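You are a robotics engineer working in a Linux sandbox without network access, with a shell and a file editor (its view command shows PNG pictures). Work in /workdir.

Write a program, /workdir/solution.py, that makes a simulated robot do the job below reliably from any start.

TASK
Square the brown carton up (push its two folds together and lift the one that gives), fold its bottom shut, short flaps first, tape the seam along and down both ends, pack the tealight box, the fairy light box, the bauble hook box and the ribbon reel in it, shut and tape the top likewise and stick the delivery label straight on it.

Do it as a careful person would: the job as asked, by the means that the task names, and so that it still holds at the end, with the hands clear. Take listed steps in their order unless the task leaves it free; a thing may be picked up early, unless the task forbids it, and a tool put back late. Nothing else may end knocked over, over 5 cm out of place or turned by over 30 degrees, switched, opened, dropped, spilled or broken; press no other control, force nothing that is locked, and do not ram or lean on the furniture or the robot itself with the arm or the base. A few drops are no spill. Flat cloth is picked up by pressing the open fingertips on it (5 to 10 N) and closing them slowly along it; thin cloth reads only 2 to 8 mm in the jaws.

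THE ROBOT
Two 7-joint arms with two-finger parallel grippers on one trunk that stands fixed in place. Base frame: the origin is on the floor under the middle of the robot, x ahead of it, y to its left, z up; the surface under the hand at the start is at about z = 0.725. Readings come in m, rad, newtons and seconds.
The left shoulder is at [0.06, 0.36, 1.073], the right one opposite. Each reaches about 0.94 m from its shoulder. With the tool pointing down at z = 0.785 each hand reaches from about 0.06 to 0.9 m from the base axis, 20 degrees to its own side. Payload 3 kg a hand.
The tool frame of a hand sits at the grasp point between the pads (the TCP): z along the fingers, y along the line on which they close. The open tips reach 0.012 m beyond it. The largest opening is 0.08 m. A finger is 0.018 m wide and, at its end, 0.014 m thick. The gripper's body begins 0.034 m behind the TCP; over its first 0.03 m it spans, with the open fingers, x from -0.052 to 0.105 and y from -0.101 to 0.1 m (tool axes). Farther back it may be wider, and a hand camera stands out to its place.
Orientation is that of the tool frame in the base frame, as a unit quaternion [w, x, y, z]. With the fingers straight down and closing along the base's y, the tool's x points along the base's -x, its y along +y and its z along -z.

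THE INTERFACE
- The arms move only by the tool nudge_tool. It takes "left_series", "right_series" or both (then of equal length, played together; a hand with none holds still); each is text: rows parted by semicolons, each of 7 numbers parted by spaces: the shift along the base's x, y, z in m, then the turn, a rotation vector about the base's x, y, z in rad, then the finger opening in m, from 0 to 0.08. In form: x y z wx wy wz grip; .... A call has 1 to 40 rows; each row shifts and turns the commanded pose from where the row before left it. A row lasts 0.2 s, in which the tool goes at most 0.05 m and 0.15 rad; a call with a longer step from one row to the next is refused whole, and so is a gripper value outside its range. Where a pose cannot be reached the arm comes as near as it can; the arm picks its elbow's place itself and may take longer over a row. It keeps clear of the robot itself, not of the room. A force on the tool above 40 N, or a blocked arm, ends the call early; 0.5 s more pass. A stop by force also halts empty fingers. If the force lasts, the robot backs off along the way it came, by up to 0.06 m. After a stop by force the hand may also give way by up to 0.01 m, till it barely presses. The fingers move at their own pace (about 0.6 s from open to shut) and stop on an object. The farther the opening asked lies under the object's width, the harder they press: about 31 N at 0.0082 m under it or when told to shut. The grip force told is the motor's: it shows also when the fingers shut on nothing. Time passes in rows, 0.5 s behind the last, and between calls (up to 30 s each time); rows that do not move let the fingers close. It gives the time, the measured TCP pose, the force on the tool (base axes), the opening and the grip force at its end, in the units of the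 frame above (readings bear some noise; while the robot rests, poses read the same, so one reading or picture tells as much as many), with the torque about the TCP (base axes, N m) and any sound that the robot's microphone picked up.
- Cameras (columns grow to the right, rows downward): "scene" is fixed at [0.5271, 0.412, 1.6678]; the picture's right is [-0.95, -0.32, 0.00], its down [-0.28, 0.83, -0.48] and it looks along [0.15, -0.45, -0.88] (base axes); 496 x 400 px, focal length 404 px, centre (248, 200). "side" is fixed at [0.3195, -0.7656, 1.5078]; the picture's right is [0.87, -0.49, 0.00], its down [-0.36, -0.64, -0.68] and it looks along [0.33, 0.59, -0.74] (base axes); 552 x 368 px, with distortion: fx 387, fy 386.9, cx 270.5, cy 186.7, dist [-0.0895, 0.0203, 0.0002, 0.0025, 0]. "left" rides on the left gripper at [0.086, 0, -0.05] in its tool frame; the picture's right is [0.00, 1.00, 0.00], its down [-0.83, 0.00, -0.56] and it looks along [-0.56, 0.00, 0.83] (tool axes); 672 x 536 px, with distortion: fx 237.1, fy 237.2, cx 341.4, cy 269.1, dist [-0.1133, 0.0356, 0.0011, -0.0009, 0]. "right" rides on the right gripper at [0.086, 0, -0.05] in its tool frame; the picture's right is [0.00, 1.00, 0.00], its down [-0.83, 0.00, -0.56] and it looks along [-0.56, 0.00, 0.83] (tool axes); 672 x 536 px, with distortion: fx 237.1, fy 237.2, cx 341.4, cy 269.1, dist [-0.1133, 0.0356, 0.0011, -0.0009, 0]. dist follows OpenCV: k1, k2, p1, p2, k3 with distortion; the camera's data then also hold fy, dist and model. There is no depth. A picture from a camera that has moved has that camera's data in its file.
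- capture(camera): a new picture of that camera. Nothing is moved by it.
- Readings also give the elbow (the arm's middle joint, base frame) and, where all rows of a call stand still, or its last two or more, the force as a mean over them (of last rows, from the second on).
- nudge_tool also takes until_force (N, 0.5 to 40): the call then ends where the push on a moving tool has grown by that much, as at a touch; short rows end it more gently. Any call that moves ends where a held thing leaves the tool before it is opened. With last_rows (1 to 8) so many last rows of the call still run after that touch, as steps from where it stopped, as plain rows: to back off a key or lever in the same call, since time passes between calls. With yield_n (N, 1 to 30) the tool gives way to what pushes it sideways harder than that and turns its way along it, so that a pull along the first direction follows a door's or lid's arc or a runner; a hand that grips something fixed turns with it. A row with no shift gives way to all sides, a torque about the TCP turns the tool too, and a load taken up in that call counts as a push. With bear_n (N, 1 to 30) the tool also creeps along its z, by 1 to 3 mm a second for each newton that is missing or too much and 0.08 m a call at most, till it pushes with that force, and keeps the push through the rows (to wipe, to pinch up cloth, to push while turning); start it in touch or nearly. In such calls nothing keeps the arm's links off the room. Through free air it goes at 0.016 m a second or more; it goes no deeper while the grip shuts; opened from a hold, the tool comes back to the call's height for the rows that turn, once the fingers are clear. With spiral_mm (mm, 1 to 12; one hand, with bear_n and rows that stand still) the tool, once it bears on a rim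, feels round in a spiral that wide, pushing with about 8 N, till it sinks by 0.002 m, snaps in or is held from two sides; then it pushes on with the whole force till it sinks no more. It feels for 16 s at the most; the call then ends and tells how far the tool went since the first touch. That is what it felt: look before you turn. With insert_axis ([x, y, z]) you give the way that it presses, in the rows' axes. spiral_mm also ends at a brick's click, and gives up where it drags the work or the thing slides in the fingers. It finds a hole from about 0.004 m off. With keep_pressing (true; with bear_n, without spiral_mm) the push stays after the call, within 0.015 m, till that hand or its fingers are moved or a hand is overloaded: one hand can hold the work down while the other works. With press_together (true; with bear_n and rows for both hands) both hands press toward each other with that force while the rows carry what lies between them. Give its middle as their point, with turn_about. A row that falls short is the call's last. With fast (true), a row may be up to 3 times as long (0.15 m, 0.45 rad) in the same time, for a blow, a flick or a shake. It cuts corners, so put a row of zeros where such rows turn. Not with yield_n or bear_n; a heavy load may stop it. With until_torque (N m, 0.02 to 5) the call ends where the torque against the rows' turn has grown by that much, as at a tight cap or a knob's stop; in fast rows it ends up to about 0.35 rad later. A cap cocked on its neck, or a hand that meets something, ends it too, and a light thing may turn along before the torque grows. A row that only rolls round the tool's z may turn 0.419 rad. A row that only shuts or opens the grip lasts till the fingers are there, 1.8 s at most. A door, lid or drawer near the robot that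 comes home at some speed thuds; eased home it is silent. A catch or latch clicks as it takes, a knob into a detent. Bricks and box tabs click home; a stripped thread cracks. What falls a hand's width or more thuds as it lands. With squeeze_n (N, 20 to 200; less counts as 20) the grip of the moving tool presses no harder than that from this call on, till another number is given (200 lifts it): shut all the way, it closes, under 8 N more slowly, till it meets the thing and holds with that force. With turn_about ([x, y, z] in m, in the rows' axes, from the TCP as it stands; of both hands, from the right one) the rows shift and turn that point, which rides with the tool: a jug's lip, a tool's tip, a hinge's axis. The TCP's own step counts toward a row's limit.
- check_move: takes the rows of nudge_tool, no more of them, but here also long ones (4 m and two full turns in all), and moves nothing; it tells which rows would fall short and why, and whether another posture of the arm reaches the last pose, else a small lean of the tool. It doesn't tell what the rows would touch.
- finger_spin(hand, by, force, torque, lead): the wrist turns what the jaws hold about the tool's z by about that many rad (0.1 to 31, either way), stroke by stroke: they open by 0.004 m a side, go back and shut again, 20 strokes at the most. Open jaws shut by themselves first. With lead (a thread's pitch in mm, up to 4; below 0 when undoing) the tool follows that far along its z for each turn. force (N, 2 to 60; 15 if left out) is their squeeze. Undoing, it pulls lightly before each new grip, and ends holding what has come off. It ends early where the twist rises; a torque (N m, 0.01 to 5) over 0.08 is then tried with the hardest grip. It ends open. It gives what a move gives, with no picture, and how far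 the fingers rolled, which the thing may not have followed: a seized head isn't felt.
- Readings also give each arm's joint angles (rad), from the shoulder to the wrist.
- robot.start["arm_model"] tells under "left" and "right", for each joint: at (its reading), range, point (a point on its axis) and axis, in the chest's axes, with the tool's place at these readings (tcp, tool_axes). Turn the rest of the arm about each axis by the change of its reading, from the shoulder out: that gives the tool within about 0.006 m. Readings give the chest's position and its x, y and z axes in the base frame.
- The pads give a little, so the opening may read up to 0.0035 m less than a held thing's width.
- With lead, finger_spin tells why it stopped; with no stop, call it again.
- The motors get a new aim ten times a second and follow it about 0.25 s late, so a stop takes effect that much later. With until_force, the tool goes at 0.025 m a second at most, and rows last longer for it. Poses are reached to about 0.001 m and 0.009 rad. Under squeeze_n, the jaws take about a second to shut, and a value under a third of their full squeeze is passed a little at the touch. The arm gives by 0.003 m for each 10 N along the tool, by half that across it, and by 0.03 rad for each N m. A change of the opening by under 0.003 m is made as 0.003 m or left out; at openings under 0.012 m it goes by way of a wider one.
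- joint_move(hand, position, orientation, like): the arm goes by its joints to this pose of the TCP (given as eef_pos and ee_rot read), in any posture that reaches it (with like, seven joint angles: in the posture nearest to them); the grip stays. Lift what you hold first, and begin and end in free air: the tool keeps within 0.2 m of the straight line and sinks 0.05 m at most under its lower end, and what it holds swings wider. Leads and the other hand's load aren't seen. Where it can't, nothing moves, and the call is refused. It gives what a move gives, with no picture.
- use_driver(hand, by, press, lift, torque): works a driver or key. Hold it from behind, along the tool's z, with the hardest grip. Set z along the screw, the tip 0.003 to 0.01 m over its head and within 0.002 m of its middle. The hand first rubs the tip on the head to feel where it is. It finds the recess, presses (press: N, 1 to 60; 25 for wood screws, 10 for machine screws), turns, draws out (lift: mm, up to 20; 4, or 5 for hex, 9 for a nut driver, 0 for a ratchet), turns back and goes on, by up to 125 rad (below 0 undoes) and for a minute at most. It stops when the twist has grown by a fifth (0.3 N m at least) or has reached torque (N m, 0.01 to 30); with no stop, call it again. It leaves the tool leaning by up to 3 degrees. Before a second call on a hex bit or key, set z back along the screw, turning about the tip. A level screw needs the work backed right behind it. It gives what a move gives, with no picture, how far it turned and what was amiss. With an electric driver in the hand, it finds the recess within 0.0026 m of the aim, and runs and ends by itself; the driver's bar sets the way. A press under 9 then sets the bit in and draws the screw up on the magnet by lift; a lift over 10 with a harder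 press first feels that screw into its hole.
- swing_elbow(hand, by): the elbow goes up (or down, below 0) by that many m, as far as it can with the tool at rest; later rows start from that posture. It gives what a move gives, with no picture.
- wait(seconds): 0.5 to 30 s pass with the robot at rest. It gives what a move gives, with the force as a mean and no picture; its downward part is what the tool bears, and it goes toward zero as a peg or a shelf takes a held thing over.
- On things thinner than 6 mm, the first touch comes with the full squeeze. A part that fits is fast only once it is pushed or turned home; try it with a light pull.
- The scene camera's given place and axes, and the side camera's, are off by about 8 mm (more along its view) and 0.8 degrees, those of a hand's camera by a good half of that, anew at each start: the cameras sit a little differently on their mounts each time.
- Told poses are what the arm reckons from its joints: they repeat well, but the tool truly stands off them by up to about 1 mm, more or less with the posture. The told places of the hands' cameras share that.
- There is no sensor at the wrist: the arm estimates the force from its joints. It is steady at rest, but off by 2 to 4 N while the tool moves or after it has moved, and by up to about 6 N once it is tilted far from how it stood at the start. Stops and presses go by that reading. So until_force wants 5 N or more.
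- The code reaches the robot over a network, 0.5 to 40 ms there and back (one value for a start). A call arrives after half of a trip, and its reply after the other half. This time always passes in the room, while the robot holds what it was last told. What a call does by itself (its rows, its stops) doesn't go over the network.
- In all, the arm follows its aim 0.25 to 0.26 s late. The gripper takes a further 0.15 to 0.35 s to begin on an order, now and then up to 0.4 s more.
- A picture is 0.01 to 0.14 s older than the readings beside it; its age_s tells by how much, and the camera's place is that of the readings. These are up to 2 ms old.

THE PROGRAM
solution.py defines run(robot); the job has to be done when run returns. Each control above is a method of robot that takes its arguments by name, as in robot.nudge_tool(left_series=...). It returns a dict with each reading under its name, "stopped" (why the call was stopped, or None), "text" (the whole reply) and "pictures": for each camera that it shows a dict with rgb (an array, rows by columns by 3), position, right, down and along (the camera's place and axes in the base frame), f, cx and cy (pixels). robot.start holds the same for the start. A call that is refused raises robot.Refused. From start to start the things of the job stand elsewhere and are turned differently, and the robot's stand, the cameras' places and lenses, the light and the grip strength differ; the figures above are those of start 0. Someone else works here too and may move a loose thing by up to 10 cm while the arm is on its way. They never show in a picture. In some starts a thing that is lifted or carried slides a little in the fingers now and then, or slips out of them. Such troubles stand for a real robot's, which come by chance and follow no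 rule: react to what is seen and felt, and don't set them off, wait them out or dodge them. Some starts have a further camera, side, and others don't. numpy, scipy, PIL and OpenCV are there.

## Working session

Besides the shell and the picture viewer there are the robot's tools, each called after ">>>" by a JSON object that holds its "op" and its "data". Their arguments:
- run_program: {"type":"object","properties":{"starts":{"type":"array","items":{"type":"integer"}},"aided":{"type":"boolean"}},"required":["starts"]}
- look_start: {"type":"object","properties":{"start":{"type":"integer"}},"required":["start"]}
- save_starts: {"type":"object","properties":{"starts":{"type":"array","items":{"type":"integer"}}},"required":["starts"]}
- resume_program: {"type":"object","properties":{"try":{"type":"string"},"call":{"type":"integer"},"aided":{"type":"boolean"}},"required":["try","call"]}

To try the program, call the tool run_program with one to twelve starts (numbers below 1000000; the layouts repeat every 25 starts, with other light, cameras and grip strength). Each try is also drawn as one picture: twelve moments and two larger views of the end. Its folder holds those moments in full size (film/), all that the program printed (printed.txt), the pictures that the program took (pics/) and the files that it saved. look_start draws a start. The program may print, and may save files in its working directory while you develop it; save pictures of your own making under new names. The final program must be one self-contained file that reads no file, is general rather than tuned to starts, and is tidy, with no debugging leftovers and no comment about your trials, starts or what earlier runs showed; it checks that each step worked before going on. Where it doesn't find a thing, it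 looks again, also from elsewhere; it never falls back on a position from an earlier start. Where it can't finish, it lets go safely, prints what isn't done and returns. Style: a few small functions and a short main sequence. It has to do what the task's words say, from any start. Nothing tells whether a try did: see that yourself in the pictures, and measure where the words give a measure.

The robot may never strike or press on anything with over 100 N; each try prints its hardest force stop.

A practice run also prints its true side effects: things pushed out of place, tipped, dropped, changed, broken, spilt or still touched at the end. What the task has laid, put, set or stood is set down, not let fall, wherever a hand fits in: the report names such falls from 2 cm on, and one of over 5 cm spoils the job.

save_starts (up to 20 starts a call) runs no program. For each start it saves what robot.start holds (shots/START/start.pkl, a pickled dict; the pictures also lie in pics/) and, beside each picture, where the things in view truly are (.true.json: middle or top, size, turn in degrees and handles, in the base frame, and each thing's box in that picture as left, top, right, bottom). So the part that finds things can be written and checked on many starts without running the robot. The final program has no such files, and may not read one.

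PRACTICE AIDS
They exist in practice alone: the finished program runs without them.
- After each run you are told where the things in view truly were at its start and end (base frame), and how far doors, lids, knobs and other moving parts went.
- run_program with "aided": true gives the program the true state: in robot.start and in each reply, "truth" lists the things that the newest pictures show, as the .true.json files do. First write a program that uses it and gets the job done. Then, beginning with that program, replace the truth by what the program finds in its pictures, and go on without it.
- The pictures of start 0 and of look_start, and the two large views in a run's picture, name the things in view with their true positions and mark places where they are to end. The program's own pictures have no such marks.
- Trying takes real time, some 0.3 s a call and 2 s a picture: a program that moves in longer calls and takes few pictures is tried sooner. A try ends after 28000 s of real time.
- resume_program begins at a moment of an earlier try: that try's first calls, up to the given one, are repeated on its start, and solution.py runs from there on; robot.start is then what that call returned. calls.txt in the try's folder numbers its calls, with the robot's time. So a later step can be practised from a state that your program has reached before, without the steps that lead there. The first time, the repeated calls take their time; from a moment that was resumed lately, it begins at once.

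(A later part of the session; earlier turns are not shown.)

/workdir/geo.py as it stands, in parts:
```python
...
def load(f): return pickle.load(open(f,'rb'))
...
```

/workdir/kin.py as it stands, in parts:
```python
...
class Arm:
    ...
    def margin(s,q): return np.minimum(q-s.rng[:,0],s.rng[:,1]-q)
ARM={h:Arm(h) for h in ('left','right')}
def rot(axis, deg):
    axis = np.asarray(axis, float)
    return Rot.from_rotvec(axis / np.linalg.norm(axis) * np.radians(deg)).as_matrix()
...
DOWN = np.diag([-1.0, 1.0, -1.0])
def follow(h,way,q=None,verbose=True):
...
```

```bash
cd /workdir; cat fake.py geo.py kin.py mont.py; ls shots/0 shots/0/pics; cat shots/0/pics/*scene.true.json | head -c 5000
```

```text
"""dry run: python3 fake.py runs/NNN  -> plays solution.py kinematically from that run's last state (state.json) or start 0"""
import sys, json, numpy as np, importlib.util
from kin import *
class Any(dict):
    def __missing__(s,k): return {'centre':[0.69,-0.18,0.85],'now':0.0,'yaw':0,'tilt':0}
class Fake:
    Refused=Exception
    def __init__(s,st):
        s.q={h:np.array(st[h]) for h in ARM}; s.cmd={h:ARM[h].fk(s.q[h]) for h in ARM}; s.g={h:0.06 for h in ARM}; s.n=0; s.start=s.read()
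    def read(s):
        o={'stopped':None,'text':'','truth':[], 'time':0}
        for h in ARM:
            p,R=s.cmd[h]; x,y,z,w=Rot.from_matrix(R).as_quat()
            o.update({h+'_eef_pos':list(p),h+'_ee_rot':[w,x,y,z],h+'_ft_force':[0,0,0],h+'_moment':[0,0,0],h+'_width':s.g[h],h+'_finger_force':0,h+'_joint angles':list(s.q[h])})
        return o
    def nudge_tool(s,**k):
        s.n+=1
        for h in ARM:
            if h+'_series' not in k: continue
            w=0;m=9
            for r in k[h+'_series'].split(';'):
                v=np.array(r.split(),float); p,R=s.cmd[h]; p=p+v[:3]; R=Rot.from_rotvec(v[3:6]).as_matrix()@R; s.cmd[h]=(p,R); s.g[h]=v[6]
                s.q[h],e=ARM[h].ik(p,R,s.q[h]); 
                if e>w: w,at=e,p
            if w>0.001: print(f'!! call {s.n} {h} short {w:.3f} at',at.round(3),s.q[h].round(2))
        return s.read()
    def wait(s,**k): return s.read()
    def capture(s,camera): return {'pictures':{camera:{'rgb':np.zeros((4,4,3),np.uint8)}},'truth':[]}
if __name__=='__main__':
    import os; os.makedirs('/tmp/fk',exist_ok=True)
    sp=importlib.util.spec_from_file_location('sol','/workdir/solution.py'); m=importlib.util.module_from_spec(sp); sp.loader.exec_module(m)
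    os.chdir('/tmp/fk'); m.truth=lambda b:Any(); m.print=lambda *a,**k:None
    f=Fake({h:ARM[h].at for h in ARM})
    if len(sys.argv)>1:
        P=eval(sys.argv[1])
        for h,(p,yaw) in zip(('left','right'),P):
            R=rot(Z,yaw)@DOWN; f.q[h],_=follow(h,[(p,R)],verbose=False); f.cmd[h]=(np.array(p,float),R)
        f.start=f.read()
    m.run(f); print('dry run done',f.n,'calls')
import numpy as np, cv2, pickle
def load(f): return pickle.load(open(f,'rb'))
def Kd(p): return np.array([[p['f'],0,p['cx']],[0,p.get('fy',p['f']),p['cy']],[0,0,1.]]), np.array(p.get('dist',np.zeros(5)),float)
def Rc(p): return np.c_[p['right'],p['down'],p['along']]
def ray(p,uv):
    K,d=Kd(p); n=cv2.undistortPointsIter(np.array(uv,float).reshape(-1,1,2),K,d,None,None,(3,30,1e-9)).reshape(-1,2)
    return np.c_[n,np.ones(len(n))]@Rc(p).T
def onz(p,uv,z):
    r=ray(p,uv); return p['position']+r*((z-p['position'][2])/r[:,2])[:,None]
def proj(p,P):
    K,d=Kd(p); c=(np.array(P,float).reshape(-1,3)-p['position'])@Rc(p)
    x=c[:,0]/c[:,2];y=c[:,1]/c[:,2];r2=x*x+y*y
    k=1+d[0]*r2+d[1]*r2*r2+d[4]*r2**3
    xd=x*k+2*d[2]*x*y+d[3]*(r2+2*x*x); yd=y*k+d[2]*(r2+2*y*y)+2*d[3]*x*y
    return np.c_[K[0,0]*xd+K[0,2],K[1,1]*yd+K[1,2]]
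def tri(obs):
    A=np.zeros((3,3));b=np.zeros(3)
    for p,uv in obs:
        r=ray(p,uv)[0]; r/=np.linalg.norm(r); M=np.eye(3)-np.outer(r,r); A+=M; b+=M@p['position']
    P=np.linalg.solve(A,b)
    return P,[np.round(proj(p,P)[0]-uv,1) for p,uv in obs]
def ortho(p,o,ex,ey,w,h,res,grid=None):
    """picture resampled on the plane o + u*ex + v*ey"""
    u,v=np.meshgrid(np.arange(int(w/res))*res,np.arange(int(h/res))*res)
    P=np.array(o)+u[...,None]*np.array(ex)+v[...,None]*np.array(ey)
    m=proj(p,P.reshape(-1,3)).reshape(u.shape+(2,)).astype(np.float32)
    im=cv2.remap(p['rgb'],m[...,0],m[...,1],cv2.INTER_CUBIC)[...,::-1].copy()
    if grid:
        for k in range(int(w/grid)+1):
            for j in range(int(h/grid)+1):
                cv2.circle(im,(int(round(k*grid/res)),int(round(j*grid/res))),1,(0,255,0) if (k%5 or j%5) else (255,255,0),-1 if (k%5 or j%5) else 2)
    return im
import numpy as np, pickle
from scipy.spatial.transform import Rotation as Rot
from scipy.optimize import least_squares
S=pickle.load(open('/workdir/shots/0/start.pkl','rb'))
CH=np.array(S['chest position'])
def _rod(a,t):
    K=np.array([[0,-a[2],a[1]],[a[2],0,-a[0]],[-a[1],a[0],0]])
    return np.eye(3)+np.sin(t)*K+(1-np.cos(t))*K@K
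class Arm:
    def __init__(s,h):
        m=S['arm_model'][h]; s.h=h
        s.at=np.array(m['at']); s.rng=np.array(m['range']); s.pt=np.array(m['point'])+CH; s.ax=np.array(m['axis']); s.ax/=np.linalg.norm(s.ax,axis=1)[:,None]
        s.tcp=np.array(m['tcp'])+CH; s.R0=Rot.from_matrix(np.array(m['tool_axes']).T).as_matrix()
    def fk(s,q,full=False):
        R=np.eye(3); t=np.zeros(3); P=[];A=[]
        for i in range(7):
            p=R@s.pt[i]+t; a=R@s.ax[i]; P.append(p);A.append(a)
            M=_rod(a,q[i]-s.at[i]); R=M@R; t=M@(t-p)+p
        if full: return R@s.tcp+t,R@s.R0,np.array(P),np.array(A)
        return R@s.tcp+t,R@s.R0
    def ik(s,p,R,q0,it=60,margin=0.03,qn=None):
        q=np.array(q0,float); lo=s.rng[:,0]+margin; hi=s.rng[:,1]-margin
        for k in range(it):
            p1,R1,P,A=s.fk(q,True)
            e=np.r_[p-p1,0.3*Rot.from_matrix(R@R1.T).as_rotvec()]
            if np.linalg.norm(e)<2e-4: break
            J=np.vstack([np.cross(A,p1-P).T,0.3*A.T])
            w=np.ones(7)
            for _ in range(3):
                Jw=J*w
                dq=w*(Jw.T@np.linalg.solve(Jw@Jw.T+1e-4*np.eye(6),e))
                bad=((q<=lo+1e-6)&(dq<0))|((q>=hi-1e-6)&(dq>0))
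                if not bad.any(): break
                w[bad]=0
            m=np.abs(dq).max()
            if m>0.3: dq*=0.3/m
            q=np.clip(q+dq,lo,hi)
        return q,np.linalg.norm(e)
    def margin(s,q): return np.minimum(q-s.rng[:,0],s.rng[:,1]-q)
ARM={h:Arm(h) for h in ('left','right')}
def rot(axis, deg):
    axis = np.asarray(axis, float)
    return Rot.from_rotvec(axis / np.linalg.norm(axis) * np.radians(deg)).as_matrix()
X, Y, Z = np.eye(3)
DOWN = np.diag([-1.0, 1.0, -1.0])
def follow(h,way,q=None,verbose=True):
    a=ARM[h]; q=a.at.copy() if q is None else q
    p,R=a.fk(q); worst=0
    for p1,R1 in way:
        p1=np.array(p1,float); rv=Rot.from_matrix(R1@R.T).as_rotvec(); n=int(max(np.linalg.norm(p1-p)/0.03,np.linalg.norm(rv)/0.1))+1
        w=0
        for k in range(1,n+1):
            q,e=a.ik(p+(p1-p)*k/n,Rot.from_rotvec(rv*k/n).as_matrix()@R,q); w=max(w,e)
        p,R=p1,R1; worst=max(worst,w)
        if verbose:
            P=a.fk(q,True)[2]
            print(h[0],p1.round(3),f'err {w:.4f} end {e:.4f}',q.round(2),'elb',P[3].round(2),'wr',P[5].round(2))
    return q,worst
import sys,glob
from PIL import Image, ImageDraw
# usage: mont.py out cols scale files...
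out,cols,sc=sys.argv[1],int(sys.argv[2]),float(sys.argv[3])
fs=sys.argv[4:]
ims=[]
for f in fs:
    crop=None
    if '@' in f:
        f,c=f.split('@'); crop=tuple(map(int,c.split(',')))
    im=Image.open(f).convert('RGB')
    if crop: im=im.crop(crop)
    im=im.resize((int(im.width*sc),int(im.height*sc)),Image.LANCZOS)
    ImageDraw.Draw(im).text((3,3),f.split('/')[-1],fill=(255,255,0))
    ims.append(im)
w=max(i.width for i in ims);h=max(i.height for i in ims)
W=Image.new('RGB',(w*cols,h*((len(ims)+cols-1)//cols)))
for k,im in enumerate(ims): W.paste(im,((k%cols)*w,(k//cols)*h))
W.save(out)
shots/0:
pics
start.pkl

shots/0/pics:
000_left.json
000_left.png
000_left.true.json
000_right.json
000_right.png
000_right.true.json
000_scene.json
000_scene.png
000_scene.true.json
000_side.json
000_side.png
000_side.true.json
{"time_s": 0.0, "things": [{"name": "brown carton", "centre": [0.682, -0.052, 0.727], "size": [0.22, 0.101, 0.004], "yaw": -72.0, "tilt": 0, "foot_top_z": [0.725, 0.728], "box": [231, 241, 273, 244]}, {"name": "tealight box", "centre": [0.608, 0.188, 0.743], "size": [0.118, 0.042, 0.036], "yaw": -115.0, "tilt": 0, "foot_top_z": [0.725, 0.761], "box": [224, 272, 273, 324]}, {"name": "brown carton inside", "top": [0.639, -0.066, 0.803], "size": [0.208, 0.138], "yaw": -72.0}, {"name": "fairy light box", "centre": [0.72, 0.163, 0.745], "size": [0.085, 0.05, 0.04], "yaw": 15.0, "tilt": 0, "foot_top_z": [0.725, 0.765], "box": [187, 258, 227, 286]}, {"name": "bauble hook box", "centre": [0.907, 0.109, 0.737], "size": [0.065, 0.045, 0.025], "yaw": -79.0, "tilt": 0, "foot_top_z": [0.725, 0.75], "box": [133, 214, 159, 244]}, {"name": "ribbon reel", "centre": [0.668, 0.32, 0.74], "size": [0.056, 0.056, 0.03], "yaw": -57.0, "tilt": 0, "foot_top_z": [0.725, 0.755], "box":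 [189, 331, 216, 361]}, {"name": "delivery label", "centre": [0.723, -0.574, 0.8], "size": [0.076, 0.114, 0.0], "yaw": -86.0, "tilt": 0, "foot_top_z": [0.799, 0.801], "box": [276, 35, 317, 59]}, {"name": "brown carton back bottom flap", "centre": [0.644, -0.222, 0.736], "handles": [[0.627, -0.266, 0.736]], "moves": "turns", "axis": [0.31, -0.95, 0.0], "pivot": [0.68, -0.211, 0.736], "now": 0.0, "shut_open": [90.0, 0.0], "box": [272, 124, 301, 190]}, {"name": "brown carton right bottom flap", "centre": [0.658, -0.255, 0.729], "handles": [[0.623, -0.241, 0.729]], "moves": "turns", "axis": [-0.31, 0.95, -0.03], "pivot": [0.695, -0.243, 0.729], "now": -0.0, "shut_open": [90.0, 0.0]}, {"name": "brown carton back wall", "centre": [0.728, -0.195, 0.736], "moves": "turns", "axis": [-0.95, -0.31, 0.0], "pivot": [0.762, -0.299, 0.734], "now": 178.0, "shut_open": [90.0, 0.0], "box": [234, 122, 273, 190]}, {"name": "brown carton left bottom flap", "centre": [0.59, -0.045, 0.733], "handles": [[0.569, -0.077, 0.734]], "moves": "turns", "axis": [0.31, -0.95, 0.03], "pivot": [0.626, -0.034, 0.733], "now": 0.0, "shut_open": [90.0, 0.0], "box": [271, 190, 300, 242]}, {"name": "brown carton left wall", "centre": [0.671, -0.019, 0.733], "moves": "turns", "axis": [-0.95, -0.31, 0.0], "pivot": [0.694, -0.09, 0.734], "now": 2.0, "shut_open": [90.0, 0.0], "box": [233, 189, 271, 243]}, {"name": "brown carton front bottom flap", "centre": [0.597, -0.08, 0.727], "handles": [[0.558, -0.055, 0.727]], "moves": "turns", "axis": [-0.31, 0.95, 0.0], "pivot": [0.634, -0.068, 0.727], "now": 0.0, "shut_open": [90.0, 0.0], "box": [273, 189, 301, 243]}, {"name": "brown carton back top flap", "centre": [0.813, -0.167, 0.736], "handles": [[0.841, -0.158, 0.736]], "moves": "turns", "axis": [-0.31, 0.95, 0.0], "pivot":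 [0.776, -0.179, 0.736], "now": 0.0, "shut_open": [90.0, 0.0], "box": [205, 123, 237, 188]}, {"name": "brown carton left top flap", "centre": [0.752, 0.007, 0.733], "handles": [[0.78, 0.017, 0.733]], "moves": "turns", "axis": [-0.31, 0.95, -0.03], "pivot": [0.715, -0.004, 0.733], "now": 0.0, "shut_open": [90.0, 0.0], "box": [203, 189, 236, 241]}, {"name": "red tape gun", "centre": [0.842, -0.392, 0.754], "size": [0.307, 0.125, 0.058], "yaw": -12.0, "tilt": 0, "foot_top_z": [0.725, 0.783], "handles": [[0.747, -0.39, 0.754]], "box": [205, 52, 289, 111]}]}
```

View /workdir/start0/pics/000_scene.png

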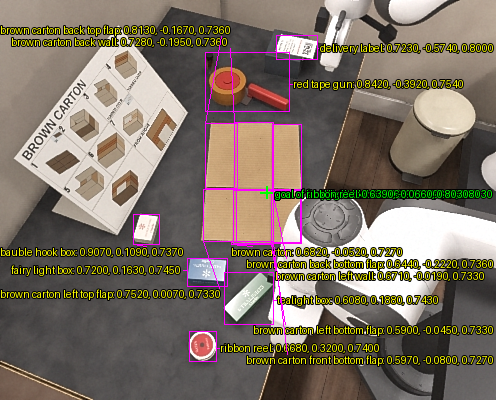

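```bash
cd /workdir; ls runs/009_start18 runs/039_start18; cat runs/009_start18/printed.txt | head -30; cut -c1-220 runs/009_start18/calls.txt | head; cat dev/e2.py | head -40; cat tab.py; tail -3 runs/039_start18/calls.txt | cut -c1-600
```

```text
runs/009_start18:
calls.txt
film
film.png
l.pkl
l.png
pics
printed.txt
r.pkl
r.png
s.pkl
s.png
solution.py

runs/039_start18:
calls.txt
film
film.png
pics
printed.txt
solution.py
   stopped: stopped in row 1 (right hand): the force on the tool changed by as much as was asked; the commanded pose now l
press |l [0.4766 0.2108 1.0641] F[ 0  1 -1] w80.0 |r [ 0.7011 -0.1957  0.7499] F[0 0 0] w80.0
drag |l [0.4765 0.2108 1.0641] F[ 0  2 -2] w80.0 |r [ 0.6518 -0.1354  0.7497] F[-1 -4  6] w80.0
 [brown ca [0.658, -0.068, 0.727] y-91 t0] Bbo=0 Bto=0 bW=178.0 Fbo=0 Fto=0 Lbo=0 Lto=0 lW=2.0
 [brown ca [0.658, -0.067, 0.727] y-91 t0] Bbo=0 Bto=0 bW=178.0 Fbo=0 Fto=0 Lbo=0 Lto=0 lW=2.0
near 0.005 0.009 |l [0.6566 0.0602 0.7393] F[0 2 3] w49.9 |r [ 0.656  -0.345   0.7402] F[0 1 0] w50.1
0.004 |l [0.6575 0.0534 0.7391] F[-2  9  4] w49.9 |r [ 0.656  -0.3383  0.7413] F[ 1 -7  0] w50.1
 [brown ca [0.658, -0.067, 0.727] y-90 t0] Bbo=0 Bto=0 bW=178.0 Fbo=0 Fto=0 Lbo=0 Lto=0 lW=2.0
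0.008 |l [0.6579 0.0531 0.7391] F[-2 16  4] w49.9 |r [ 0.6567 -0.3383  0.7417] F[  1 -14   0] w50.1
 [brown ca [0.659, -0.067, 0.727] y-90 t0] Bbo=0 Bto=0 bW=178.0 Fbo=0 Fto=0 Lbo=0 Lto=0 lW=2.0
0.012 |l [0.6585 0.0529 0.7391] F[-2 22  6] w49.9 |r [ 0.6575 -0.3384  0.7422] F[  0 -22   1] w50.1
 [brown ca [0.659, -0.067, 0.727] y-90 t0] Bbo=0 Bto=0 bW=178.0 Fbo=0 Fto=0 Lbo=0 Lto=0 lW=2.0
0.015 |l [0.6595 0.0524 0.7391] F[ 0 28  8] w49.8 |r [ 0.6575 -0.3383  0.7423] F[  0 -27   2] w50.1
 [brown ca [0.66, -0.067, 0.727] y-90 t0] Bbo=0 Bto=0 bW=178.0 Fbo=0 Fto=0 Lbo=0 Lto=0 lW=2.0
near 0.0035 0.0087 |l [0.6559 0.0571 0.739 ] F[ 0 -4  5] w50.1 |r [ 0.6563 -0.3449  0.7401] F[ 1 -1  0] w50.1
0.004 |l [0.6576 0.0536 0.7391] F[1 8 4] w50.1 |r [ 0.6566 -0.3382  0.7409] F[-1 -6  1] w50.1
 [brown ca [0.659, -0.067, 0.727] y-90 t0] Bbo=0 Bto=0 bW=178.0 Fbo=0 Fto=0 Lbo=0 Lto=0 lW=2.0
0.008 |l [0.6578 0.0533 0.739 ] F[-2 16  5] w49.9 |r [ 0.6566 -0.3382  0.7414] F[  1 -14   1] w50.1
 [brown ca [0.659, -0.067, 0.727] y-90 t0] Bbo=0 Bto=0 bW=178.0 Fbo=0 Fto=0 Lbo=0 Lto=0 lW=2.0
0.012 |l [0.6582 0.0529 0.7391] F[-2 23  8] w49.9 |r [ 0.6573 -0.3382  0.7417] F[  1 -22   0] w50.1
 [brown ca [0.66, -0.067, 0.727] y-90 t0] Bbo=0 Bto=0 bW=178.0 Fbo=0 Fto=0 Lbo=0 Lto=0 lW=2.0
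0.015 |l [0.6592 0.0525 0.7392] F[-1 28  8] w49.9 |r [ 0.6576 -0.3384  0.7417] F[  0 -26   2] w50.1
 [brown ca [0.66, -0.067, 0.727] y-90 t0] Bbo=0 Bto=0 bW=178.0 Fbo=0 Fto=0 Lbo=0 Lto=0 lW=2.0
near 0.0035 0.007 |l [0.656  0.0564 0.7393] F[ 2 -3  2] w50.1 |r [ 0.6569 -0.3434  0.7396] F[1 2 2] w50.1
0.004 |l [0.6574 0.054  0.739 ] F[ 1 11  4] w49.9 |r [ 0.6563 -0.3373  0.7393] F[-1 -6  2] w50.1
 [brown ca [0.659, -0.066, 0.727] y-90 t0] Bbo=0 Bto=0 bW=178.0 Fbo=0 Fto=0 Lbo=0 Lto=0 lW=2.0
0.008 |l [0.6582 0.0538 0.739 ] F[-3 17  4] w49.8 |r [ 0.6564 -0.3375  0.7394] F[ -2 -13   2] w50.1
 [brown ca [0.66, -0.066, 0.727] y-90 t0] Bbo=0 Bto=0 bW=178.0 Fbo=0 Fto=0 Lbo=0 Lto=0 lW=2.0
0.012 |l [0.6583 0.0534 0.739 ] F[-2 23  6] w49.8 |r [ 0.6564 -0.3374  0.7394] F[ -2 -21   1] w50.1
 [brown ca [0.66, -0.067, 0.727] y-90 t0] Bbo=0 Bto=0 bW=178.0 Fbo=0 Fto=0 Lbo=0 Lto=0 lW=2.0
1 2.2 s nudge_tool
2 3.3 s nudge_tool
3 5.4 s nudge_tool
4 6.5 s nudge_tool
5 6.6 s capture
6 9.9 s nudge_tool
7 11.2 s nudge_tool
8 13.0 s nudge_tool
9 14.1 s nudge_tool
10 15.2 s nudge_tool
def run(robot):
    b = Bot(robot); cap(b, 'scene')
    def L(tag):
        t = truth(b).get('delivery label'); extra = [l[7:] for l in b.last['text'].split('\n') if 'heard' in l]
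        print(tag, b.pos('right').round(3), b.F('right').round(1), b.last['right_width'], t and (t['centre'], t['yaw'], t['tilt'], t['foot_top_z']), *extra)
    R = lambda be: rot(Y, be - 90) @ rot(Z, 90) @ DOWN
    tip = lambda p, be, g=None: (np.array(p) - 0.012 * R(be)[:, 2], R(be), g)
    cx, cy, top = 0.632, -0.14, 0.9043
    E = V(cx + 0.057, cy - 0.03, top)
    d = lambda a: V(-np.cos(np.radians(a)), 0, np.sin(np.radians(a)))
    p, RL = look_pose(V(cx, cy - 0.03, top), (0, -1, -0.7), 0.25, -X)
    b.move(right=[tip(V(0.66, -0.5, 1.05), 35), tip(E + 0.096 * d(45) + 0.04 * Z, 35), tip(E + 0.096 * d(45) + 0.003 * Z, 35)], left=[(V(cx, cy + 0.25, 1.1), rot(Z, -90) @ DOWN), (V(cx, cy + 0.2, 1.03), rot(X, -30) @ rot(Z, -90) @ DOWN)]); cap(b, 'left'); L('over')
    def lay(s):
        a1, a2, a3 = 52 * (1 - s) ** 2, 46 * (1 - s), 35 + 15 * s
        return tip(E + 0.038 * d(a1) + 0.038 * d(a2) + 0.02 * d(a3), a3)
    for s in (0.25, 0.5, 0.75, 1):
        b.move(0.004, right=[lay(s - 0.125), lay(s)]); L(s)
    cap(b, 'left', 's0'); cap(b, 'right', 's1')
    b.by('right', -0.002 * Z); L('press'); b.by('right', 0.002 * Z)
    b.go('right', g=0.008); L('open'); cap(b, 'right', 's2')
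    for k in range(3):
        b.by('right', 0.01 * d(35), step=0.004); L('back')
    cap(b, 'left', 's3')
    b.by('right', 0.06 * d(50), step=0.01); L('away'); b.wait(2); L('away')
    cap(b, 'left', 's4'); cap(b, 'right', 's5')
import json,pickle,glob
for i in range(25):
    T={}
    for f in glob.glob(f'shots/{i}/pics/*.true.json'):
        for t in json.load(open(f))['things']: T[t['name']]=t
    s=pickle.load(open(f'shots/{i}/start.pkl','rb'))
    o=f'{i:2d} '
    for n in ['brown carton','red tape gun','delivery label','tealight box','fairy light box','bauble hook box','ribbon reel']:
        t=T.get(n)
        o+= f"{n[:3]} {t['centre'][0]:.2f},{t['centre'][1]:.2f},{t['yaw']:.0f}|" if t else n[:3]+' none|'
    print(o, T['brown carton']['size'],T['brown carton']['foot_top_z'][0], len(s['pictures']))
    if i<25: 
        sz={n:T[n]['size'] for n in T if 'size' in T[n]}
        if i==0: sz0=sz
        for n in sz:
            if sz[n]!=sz0.get(n): print('   ',n,sz[n])
76 216.3 s nudge_tool
77 220.9 s nudge_tool
78 223.7 s nudge_tool
```

```bash
cd /workdir; python3 - <<'E'
import json,glob,pickle,numpy as np
for s in range(25):
    T={}
    for f in glob.glob(f'shots/{s}/pics/*.true.json'):
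        for t in json.load(open(f))['things']: T[t['name']]=t
    S=pickle.load(open(f'shots/{s}/start.pkl','rb'))
    o=f'{s:2d} '
    for n in ('brown carton','tealight box','fairy light box','bauble hook box','ribbon reel','red tape gun','delivery label'):
        t=T.get(n); o+= f"{t['centre'][0]:.2f},{t['centre'][1]:+.2f},{t['yaw']:4.0f} | " if t else '  -  | '
    print(o,T['brown carton']['foot_top_z'][0], np.round(S['left_eef_pos'],2), np.round(S['right_eef_pos'],2), 'side' in S['pictures'])
print(S.keys()); print(S['pictures']['left'].keys())
E
```

```text
 0 0.68,-0.05, -72 | 0.61,+0.19,-115 | 0.72,+0.16,  15 | 0.91,+0.11, -79 | 0.67,+0.32, -57 | 0.84,-0.39, -12 | 0.72,-0.57, -86 |  0.725 [0.51 0.21 1.  ] [ 0.59 -0.31  1.05] True
 1 0.72,-0.01, -88 | 0.83,+0.18, -91 | 0.68,+0.29,-162 | 0.81,+0.36,  52 | 0.70,+0.18,  64 |   -  | 0.74,-0.63,-107 |  0.725 [0.58 0.22 1.06] [ 0.51 -0.14  1.06] True
 2 0.69,-0.10, -98 | 0.64,+0.24,-108 | 0.70,+0.09, -83 | 0.89,+0.19,-109 | 0.78,+0.10, -10 |   -  | 0.76,-0.65, -84 |  0.725 [0.56 0.14 1.06] [ 0.46 -0.27  1.01] True
 3 0.70,-0.02, -90 | 0.55,+0.25,  84 | 0.77,+0.15, -94 | 0.85,+0.22,-100 | 0.71,+0.30, -17 | 0.72,-0.38,   5 | 0.80,-0.55, -90 |  0.725 [0.48 0.22 1.05] [ 0.62 -0.23  0.99] True
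 4 0.65,-0.11, -96 | 0.69,+0.09, 111 | 0.71,+0.25,  48 | 0.90,+0.13,-139 | 0.93,+0.25, -41 | 0.72,-0.48,  -4 | 0.88,-0.64,-104 |  0.725 [0.56 0.2  1.02] [ 0.5  -0.27  0.97] True
 5 0.70,+0.03, -78 | 0.91,+0.28,  -5 | 0.67,+0.21,  38 | 0.88,+0.10, -91 | 0.81,+0.36,  74 | 0.77,-0.41,  10 | 0.72,-0.61, -83 |  0.725 [0.53 0.24 1.06] [ 0.64 -0.23  1.01] True
 6 0.66,-0.13, -73 | 0.81,+0.06, -30 | 0.63,+0.07, 159 | 0.88,-0.11,  89 | 0.68,+0.21,-162 | 0.74,-0.48,   3 | 0.84,-0.66,-124 |  0.725 [0.57 0.12 1.05] [ 0.52 -0.3   0.97] True
 7 0.69,-0.05, -70 | 0.68,+0.34, 114 | 0.75,+0.15,-110 | 0.63,+0.13, -94 | 0.91,+0.23, -49 |   -  | 0.88,-0.59, -90 |  0.725 [0.48 0.23 1.  ] [ 0.59 -0.21  1.04] True
 8 0.66,-0.16, -81 | 0.63,+0.10,  77 | 0.68,+0.24, 135 | 0.87,+0.20,  73 | 0.80,+0.31, 147 |   -  | 0.70,-0.69,-108 |  0.725 [0.55 0.16 1.03] [ 0.47 -0.32  1.06] True
 9 0.70,-0.12, -90 | 0.60,+0.23,  -2 | 0.79,+0.21, -32 | 0.69,+0.15,-144 | 0.88,-0.04, -20 | 0.72,-0.48,   5 | 0.80,-0.65, -90 |  0.725 [0.61 0.15 0.97] [ 0.57 -0.35  1.06] True
10 0.70,-0.12, -90 | 0.58,+0.08, -46 | 0.77,+0.29,  66 | 0.90,-0.08, 174 | 0.89,+0.17, 135 | 0.72,-0.48,   5 | 0.80,-0.65, -90 |  0.725 [0.67 0.21 0.98] [ 0.5  -0.26  0.98] True
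11 0.70,-0.07, -90 | 0.60,+0.15, -17 | 0.68,+0.30,-131 | 0.74,+0.11,  51 | 0.90,+0.11,  29 |   -  | 0.80,-0.59, -90 |  0.725 [0.61 0.25 1.01] [ 0.52 -0.19  0.96] True
12 0.66,-0.01, -83 | 0.61,+0.29,-156 | 0.83,+0.15,-121 | 0.86,-0.05,-133 | 0.76,+0.27, -65 | 0.73,-0.41,   9 | 0.75,-0.59, -97 |  0.725 [0.63 0.22 1.  ] [ 0.5  -0.22  0.96] True
13 0.69,-0.11, -83 | 0.69,+0.23, 125 | 0.91,+0.27, -13 | 0.68,+0.10, 146 | 0.84,+0.06,-133 | 0.76,-0.44,   3 | 0.88,-0.60,-108 |  0.725 [0.61 0.17 0.98] [ 0.58 -0.28  1.  ] True
14 0.68,-0.01, -92 | 0.60,+0.18,  62 | 0.87,+0.19, 168 | 0.86,+0.01,   7 | 0.75,+0.19, 165 |   -  | 0.91,-0.59, -87 |  0.725 [0.53 0.24 0.96] [ 0.47 -0.22  0.98] True
15 0.69,-0.06, -70 | 0.64,+0.27, -41 | 0.82,+0.32,  35 | 0.71,+0.14, 117 | 0.94,+0.25,  80 |   -  | 0.80,-0.62,-117 |  0.725 [0.55 0.22 1.05] [ 0.55 -0.18  1.05] True
16 0.67,-0.10, -74 | 0.61,+0.10, -28 | 0.70,+0.23, 105 | 0.59,+0.27,  30 | 0.79,+0.11, 152 | 0.70,-0.45,   2 | 0.83,-0.66, -69 |  0.725 [0.55 0.2  1.02] [ 0.51 -0.24  1.04] True
17 0.65,-0.07, -82 | 0.69,+0.26,-172 | 0.87,+0.33, -11 | 0.92,+0.18,  25 | 0.76,+0.14,-106 | 0.83,-0.43,   2 | 0.89,-0.62,-105 |  0.725 [0.52 0.22 1.03] [ 0.58 -0.31  1.01] True
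18 0.70,-0.12, -90 | 0.57,+0.19,  88 | 0.69,+0.22, -19 | 0.78,+0.29, -85 | 0.82,+0.06,  21 |   -  | 0.80,-0.65, -90 |  0.725 [0.48 0.21 1.06] [ 0.54 -0.22  1.07] True
19 0.72,-0.11, -75 | 0.69,+0.10, 149 | 0.87,+0.07, 130 | 0.72,+0.23,  42 | 0.88,+0.27, 176 |   -  | 0.79,-0.70, -71 |  0.725 [0.57 0.16 1.  ] [ 0.6  -0.3   1.04] True
20 0.71,-0.15,-115 | 0.78,+0.07, -92 | 0.74,+0.22,-150 | 0.61,+0.07,  55 | 0.86,+0.24, 118 |   -  | 0.86,-0.66, -94 |  0.725 [0.57 0.11 1.05] [ 0.46 -0.24  1.04] True
21 0.66,-0.14, -75 | 0.62,+0.19, 171 | 0.66,+0.09, -53 | 0.81,+0.00,-107 | 0.77,+0.18,-128 | 0.71,-0.48,  26 | 0.71,-0.71, -71 |  0.725 [0.51 0.12 0.99] [ 0.56 -0.35  1.05] True
22 0.72,-0.10, -90 | 0.64,+0.17,   5 | 0.72,+0.09,   3 | 0.90,+0.09, 151 | 0.60,+0.06,-159 | 0.76,-0.48,   0 | 0.80,-0.66,-101 |  0.725 [0.51 0.2  1.06] [ 0.57 -0.3   0.98] True
23 0.70,-0.05, -75 | 0.69,+0.16,-128 | 0.90,+0.33, -43 | 0.84,+0.20, -99 | 0.76,+0.33, -84 |   -  | 0.73,-0.64, -78 |  0.725 [0.58 0.25 1.01] [ 0.46 -0.25  1.02] True
24 0.68,-0.08, -80 | 0.70,+0.33,-105 | 0.84,+0.04, -63 | 0.81,+0.34, -67 | 0.79,+0.19, -11 | 0.84,-0.44,   3 | 0.82,-0.60, -95 |  0.725 [0.55 0.2  1.05] [ 0.57 -0.31  1.  ] True
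dict_keys(['stopped', 'text', 'time', 'left_eef_pos', 'left_ee_rot', 'left_ft_force', 'left_moment', 'left_width', 'left_finger_force', 'left_joint angles', 'left_elbow', 'right_eef_pos', 'right_ee_rot', 'right_ft_force', 'right_moment', 'right_width', 'right_finger_force', 'right_joint angles', 'right_elbow', 'chest position', 'chest axes', 'pictures', 'arm_model'])
dict_keys(['position', 'right', 'down', 'along', 'f', 'cx', 'cy', 'fy', 'dist', 'model', 'age_s', 'rgb'])
```

```bash
cd /workdir; for r in 009_start18 033_start18 036_start18; do echo "### $r"; sed -n '/^def run/,$p' runs/$r/solution.py | head -30; done; cat runs/022_start18/printed.txt; ls runs
```

```text
### 009_start18
def run(robot):
    b = Bot(robot)
    T = truth(b); c = np.array(T['brown carton']['centre']); x = c[0]; y0 = c[1] + 0.11; zt = 0.725
    RL = rot(Z, 90) @ DOWN      # camera toward -y
    RR = rot(Z, -90) @ DOWN     # camera toward +y
    b.move(right=[([x, y0 - 0.185, 0.85], DOWN, 0.08), ([x, y0 - 0.185, zt + 0.03],)])
    b.by('right', V(0, 0, -0.02), until_force=6); b.say('press')
    b.by('right', V(-0.05, 0.06, 0), step=0.01, bear_n=6); b.say('drag'); show(b)
    b.by('right', V(0, 0, 0.1))
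    cap(b, 'right'); show(b)
    T = truth(b); c = np.array(T['brown carton back wall']['centre']); x = c[0]; y0 = c[1] + 0.26
    tl = 15
    RL = rot(X, -tl) @ RL; RR = rot(X, tl) @ RR
    def L(dy, h): return (V(x, y0 + dy, zt + h) - RL @ [0.009, 0, 0.012], RL, 0.05)
    def Rr(dy, h): return (V(x, y0 - 0.37 - dy, zt + h) - RR @ [0.009, 0, 0.012], RR, 0.05)
    b.move(left=[L(0.01, 0.1), L(0.01, 0.02)], right=[Rr(0.01, 0.1), Rr(0.01, 0.02)])
    for hl, hr in ((0.005, 0.009), (0.0035, 0.0087), (0.0035, 0.007), (0.002, 0.007)):
        b.move(0.005, left=[L(0.006, hl)], right=[Rr(0.006, hr)]); b.say(f'near {hl} {hr}')
        for d in (0.004, 0.008, 0.012, 0.015):
            b.move(0.002, left=[L(-d, hl)], right=[Rr(-d, hr)]); b.say(f'{d}'); show(b)
            if b.last['stopped'] or truth(b)['brown carton back wall']['now'] < 175: break
        else:
            continue
        break
    cap(b, 'side', 's'); cap(b, 'right', 'r'); cap(b, 'left', 'l')
### 033_start18
def run(robot):
    b = Bot(robot)
    cap(b, 'side'); cap(b, 'left')
    cx, cy, rim = 0.630, -0.141, 0.9025
    def A(tag): 
        T = truth(b); print(tag, [T['brown carton ' + n]['now'] if 'brown carton ' + n in T else None for n in ('front bottom flap', 'back bottom flap', 'front top flap')], T.get('brown carton', {}).get('centre'), b.F('left').round())
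    RG = rot(Z, 5) @ DOWN; gp = V(0.725, -0.483, 0.754) + rot(Z, 5) @ V(-0.05, -0.017, 0)
    b.move(right=[(gp + 0.08 * Z, RG, 0.06), (gp,)]); b.go('right', g=0.0)
    print(b.last['right_finger_force'], b.last['right_width']); cap(b, 'side')
    b.by('right', 0.02 * Z); gsay(b, 'lift')
    b.by('right', 0.18 * Z); gsay(b, 'lift')
    p0, R0 = b.cmd['right']; rv = Rot.from_matrix(gunR(10) @ R0.T).as_rotvec()
    for s in (0.25, 0.5, 0.75, 1):
        b.go('right', p0 + s * (V(0.72, -0.4, 1.15) - p0), Rot.from_rotvec(rv * s).as_matrix() @ R0, turn=0.1); gsay(b, s)
    RL = rot(Y, -12) @ DOWN
    def both(a, r):
        t = np.radians(a); y = 0.075 - r * np.sin(t) + 0.0035 * np.cos(t); z = rim + r * np.cos(t) + 0.0035 * np.sin(t)
        return (V(cx - 0.05, cy + 0.0015, z) - 0.012 * RL[:, 2], RL, min(0.08, 2 * y))
    b.move(left=[both(40, 0.058)])
    b.move(0.006, left=[both(a, np.interp(a, [40, 90], [0.058, 0.05])) for a in range(45, 91, 5)]); A('both')
    for k in range(6):
        if b.F('left')[2] > 16: break
        b.by('left', -0.002 * Z, step=0.003); A('press')
    x1 = cx + 0.11 + 0.004 + 0.012
    b.move(right=[gun(V(x1 + 0.03, cy - 0.12, 0.95), 10), gun(V(x1 + 0.03, cy - 0.003, 0.93), 10), gun(V(x1 + 0.02, cy - 0.003, rim - 0.045), 10)]); gsay(b, 'near')
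    cap(b, 'side', 's0'); cap(b, 'left', 's1'); cap(b, 'scene', 's2')
    for dx in (0.005, 0.0, -0.004, -0.008):
        b.move(0.005, right=[gun(V(x1 + dx, cy - 0.003, rim - 0.045), 10)]); gsay(b, dx); A('')
    for dz in (0.03, 0.015, 0.0):
        b.move(0.005, right=[gun(V(x1 - 0.008, cy - 0.003, rim - dz), 10)]); gsay(b, dz)
### 036_start18
def run(robot):
    b = Bot(robot)
    cx, cy, top = 0.632, -0.14, 0.9043
    b.move(left=[(V(0.55, 0.2, 1.05), DOWN)])
    RG = rot(Z, 5) @ DOWN; gp = V(0.725, -0.483, 0.754) + rot(Z, 5) @ V(-0.05, -0.017, 0)
    b.move(right=[(b.cmd['right'][0] + 0.14 * Z,), (V(0.6, -0.45, 1.12), gunR(0))])
    b.move(turn=0.1, right=[(gp + 0.22 * Z, RG), (gp + 0.02 * Z,)]); gsay(b)
    b.go('right', gp + 0.0005 * Z, step=0.005); gsay(b); b.go('right', g=0.06); b.by('right', 0.15 * Z)
    p, R = look_pose(V(0.97, -0.1, 0.88), (1, 0, -0.5), 0.3, -Y)
    b.lax = True
    b.move(right=[(V(0.6, -0.35, 1.1),), (V(0.76, -0.2, 1.05), rot(Y, -30) @ DOWN)]); cap(b, 'right', 's0')
    b.move(right=[(V(0.83, -0.15, 0.98), rot(Z, 180) @ DOWN)]); cap(b, 'right', 's1')
    b.move(right=[(V(0.7, -0.15, 1.05), rot(Z, 90) @ DOWN), (V(0.46, -0.15, 1.0), DOWN), (V(0.46, -0.15, 0.92), DOWN)]); cap(b, 'right', 's2')
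    b.move(right=[(V(0.46, -0.15, 1.05), DOWN), (V(0.6, -0.4, 1.05), DOWN)]); cap(b, 'side', 's3'); show(b)
2 (2.0, 0) [-0.3 12.6  0.3] [ 0.4 -9.5  0.2]
6 (2.1, 1) [ 0.3 12.3  0. ] [  0.  -11.6  -0.4]
6 (5.9, 0) [ 0.9 22.8  0.5] [  0.5 -19.4   0.2]
10 (9.8, 0) [ 1.8 15.7 -0.3] [  0.6 -15.6  -0.1]
15 (13.2, 0) [ 0.6  9.  -1.1] [ 0.5 -9.6  0.4]
35.0 (33.5, 1) [ 0.4  4.6 -3.6] [-0.6 -4.5  1.1]
55.0 (57.2, 1) [ 1.   2.2 -2. ] [ 0.2 -2.5 -0.4]
85.0 (85.8, 14) [ 2.1  2.9 -2.5] [-0.1 -2.5 -0.2]
110.0 (111.1, 25) [ 0.8  0.  -2.7] [ 0.2 -1.7 -0.4]
135.0 (135.0, 42) [ 1.7  5.3 -0.8] [ 0.5 -6.  -1.1]
115.0 (117.3, 62) [0.2 0.9 0. ] [-1.1 -0.8 -1. ]
100.0 (75.4, 75) [-0.6  2.9  3.1] [-0.9  0.3 -0.1]
90.0 (77.4, 77) [0.1 2.2 2.3] [-0.2 -2.6  0.4]
80.0 (71.6, 72) [ 1.8 -0.8 -1.3] [ 0.   0.1 -0.3]
 [brown ca [0.656, -0.101, 0.832] y-90 t71] Bbo=0 Bto=0 bW=108.6 Fto=0 Lbo=0 Lto=0 lW=71.4 Rbo=0
[ 0.656  -0.1775  0.833 ]
near (72.6, 73) [ 4.  -0.1 -0.9] [-0.3 -0.2 -0.9]
grip (86.4, 86) [3.  6.4 1.6] [ -2.  -11.6   5.5]
roll (89.3, 90) [ 3.6  4.6 -1. ] [-1.3 -5.5 -2.5]
down (89.3, 90) [3.  5.9 2. ] [-2.  -6.5 -0.4]
free (89.2, 90) [ 3.6  0.4 -0.9] [-1.8  0.6 -1. ]
up (89.2, 90) [ 0.8  0.5 -2.2] [-0.1 -0.3  0.2]
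 [brown ca [0.693, -0.101, 0.851] y180 t90] Bbo=0 Bto=0 bW=90.8 Fbo=0 Fto=0 Lbo=0 lW=89.2 Rbo=0 rW=89.2
003_start0
004_start3
005_start3
006_start18
007_start18
008_start18
009_start18
010_start18
011_start18
012_start18
013_start18
014_start18
015_start3
016_start3
017_start3
018_start3
019_start3
020_start18
021_start18
022_start18
023_start18
024_start18
025_start18
026_start18
027_start18
028_start18
029_start18
030_start18
031_start18
032_start18
033_start18
034_start18
035_start18
036_start18
037_start18
038_start18
039_start18
```

```bash
cd /workdir; python3 mont.py v/a.png 3 0.75 shots/6/pics/000_left.png shots/6/pics/000_right.png shots/6/pics/000_scene.png shots/21/pics/000_left.png shots/21/pics/000_right.png shots/21/pics/000_scene.png
```

```text
(no output)
```

View /workdir/v/a.png

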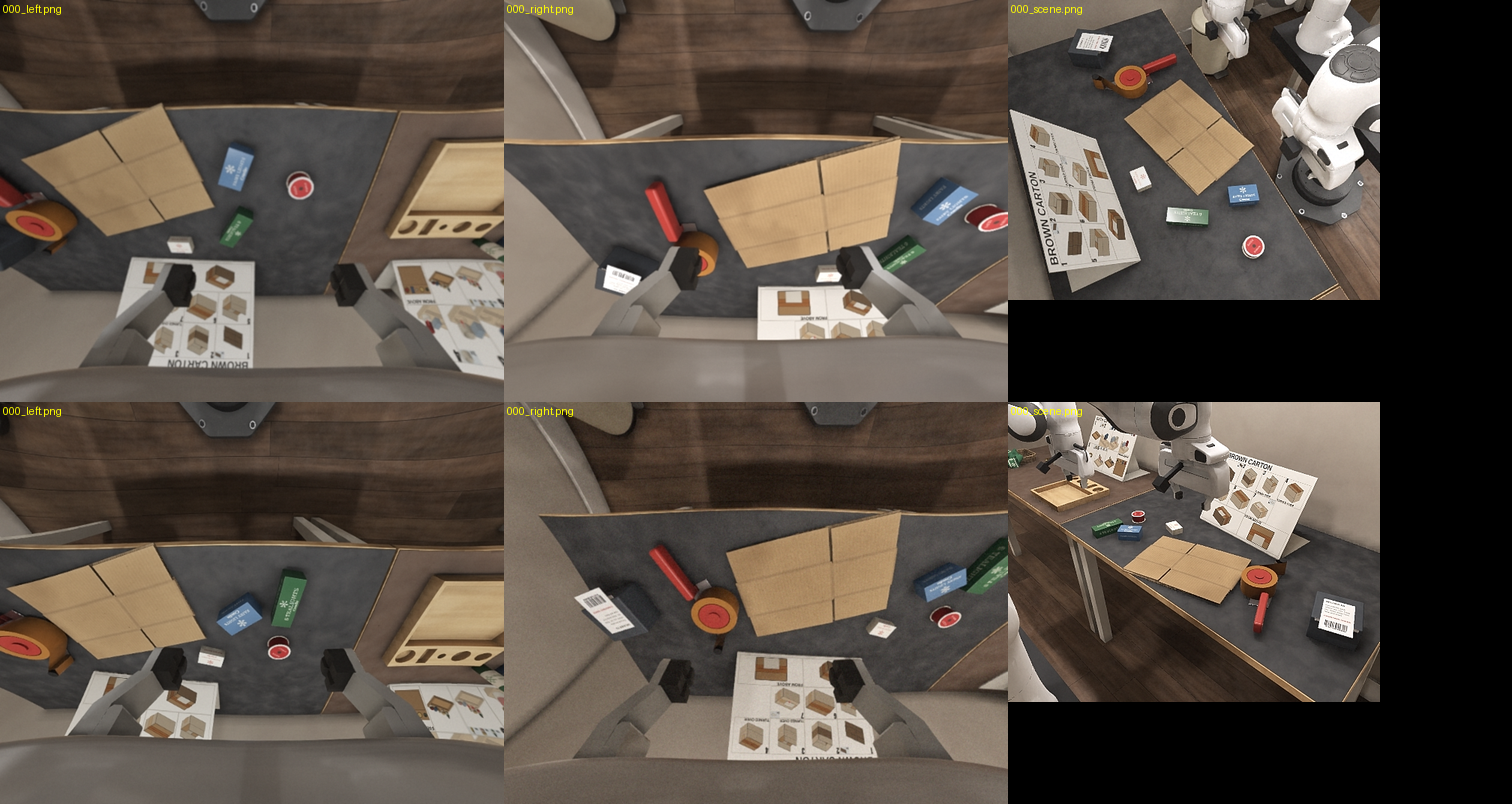

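```bash
cd /workdir; grep -h "short" runs/*/printed.txt | head -3; ls runs/039_start18/pics | head; cat > /tmp/pk.py <<'E'
import sys; sys.path.insert(0,'/workdir')
from kin import *
print(ARM['left'].rng)
for y in (-0.15,-0.10):
  for yaw,lean in ((90,15),(90,25),(-90,15)):
    for x,t in ((0.675,-20),(0.595,20),(0.635,0)):
        R=rot(Y,t)@rot(Z,yaw)@rot(Y,lean)@DOWN
        q,w=follow('left',[((0.6,0.15,1.0),rot(Z,yaw)@DOWN),((x,y,1.0),R),((x,y,0.775),R)],verbose=False)
        print(y,yaw,lean,x,t,round(w,4),q.round(2),ARM['left'].margin(q).min().round(2))
E
python3 /tmp/pk.py; ls runs/038_start18/film; python3 mont.py v/a.png 2 1.0 runs/031_start18/film/0[4-7]*
```

```text
    left hand out of reach, approached as far as the arm can: row 17 (row 17: joint 7 at its end (1 is at the shoulder); short by 0.002 m and 0.087 rad)
    left hand out of reach, approached as far as the arm can: row 1 (row 1: joint 7 at its end (1 is at the shoulder); short by 0.005 m and 0.017 rad)
    left hand out of reach, approached as far as the arm can: row 1 (row 1: joint 7 at its end (1 is at the shoulder); short by 0.004 m and 0.017 rad)
092_side.json
092_side.png
093_side.json
093_side.png
094_scene.json
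094_scene.png
[[-2.86234  2.86234]
 [-1.72788  1.72788]
 [-2.86234  2.86234]
 [ 0.10472  3.03687]
 [-2.86234  2.86234]
 [-0.57596  3.12414]
 [-3.64774  2.07694]]
-0.15 90 15 0.675 -20 0.0001 [ 0.88  1.07 -0.22  1.35  0.41  0.32  1.97] 0.1
-0.15 90 15 0.595 20 0.0001 [ 0.91  1.13 -0.39  1.12  0.85  1.19  1.9 ] 0.18
-0.15 90 15 0.635 0 0.0001 [ 0.84  1.04 -0.19  1.29  0.55  0.72  1.92] 0.15
-0.15 90 25 0.675 -20 0.0001 [0.56 1.06 0.18 1.42 0.14 0.15 1.97] 0.11
-0.15 90 25 0.595 20 0.0001 [0.65 1.02 0.01 1.28 0.69 0.95 1.86] 0.22
-0.15 90 25 0.635 0 0.0001 [0.53 1.01 0.21 1.4  0.35 0.51 1.9 ] 0.18
-0.15 -90 15 0.675 -20 0.0001 [ 0.75  1.27  0.04  0.83 -0.54  1.05 -0.48] 0.46
-0.15 -90 15 0.595 20 0.0371 [ 0.75  1.56  0.04  0.21 -0.    1.78 -0.86] 0.1
-0.15 -90 15 0.635 0 0.0124 [ 0.82  1.47 -0.19  0.4   0.    1.46 -0.79] 0.26
-0.1 90 15 0.675 -20 0.0001 [ 0.73  0.97 -0.09  1.53  0.27  0.22  1.97] 0.1
-0.1 90 15 0.595 20 0.0002 [ 0.69  0.97 -0.1   1.35  0.58  1.04  1.89] 0.18
-0.1 90 15 0.635 0 0.0001 [ 0.65  0.92 -0.    1.49  0.37  0.6   1.93] 0.15
-0.1 90 25 0.675 -20 0.0001 [0.43 0.99 0.25 1.58 0.1  0.07 1.91] 0.17
-0.1 90 25 0.595 20 0.0001 [0.41 0.95 0.25 1.47 0.48 0.84 1.87] 0.2
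-0.1 90 25 0.635 0 0.0001 [0.39 0.94 0.3  1.56 0.31 0.45 1.85] 0.23
-0.1 -90 15 0.675 -20 0.0001 [ 0.7   1.08  0.03  1.17 -0.59  0.89 -0.43] 0.65
-0.1 -90 15 0.595 20 0.0104 [ 0.7   1.52  0.03  0.28 -0.01  1.78 -0.91] 0.17
-0.1 -90 15 0.635 0 0.0001 [ 0.64  1.12  0.13  1.04 -0.34  1.18 -0.7 ] 0.61
00_354s.png
01_354s.png
02_373s.png
03_373s.png
04_373s.png
05_373s.png
06_373s.png
07_393s.png
08_393s.png
09_393s.png
10_396s.png
11_396s.png
```

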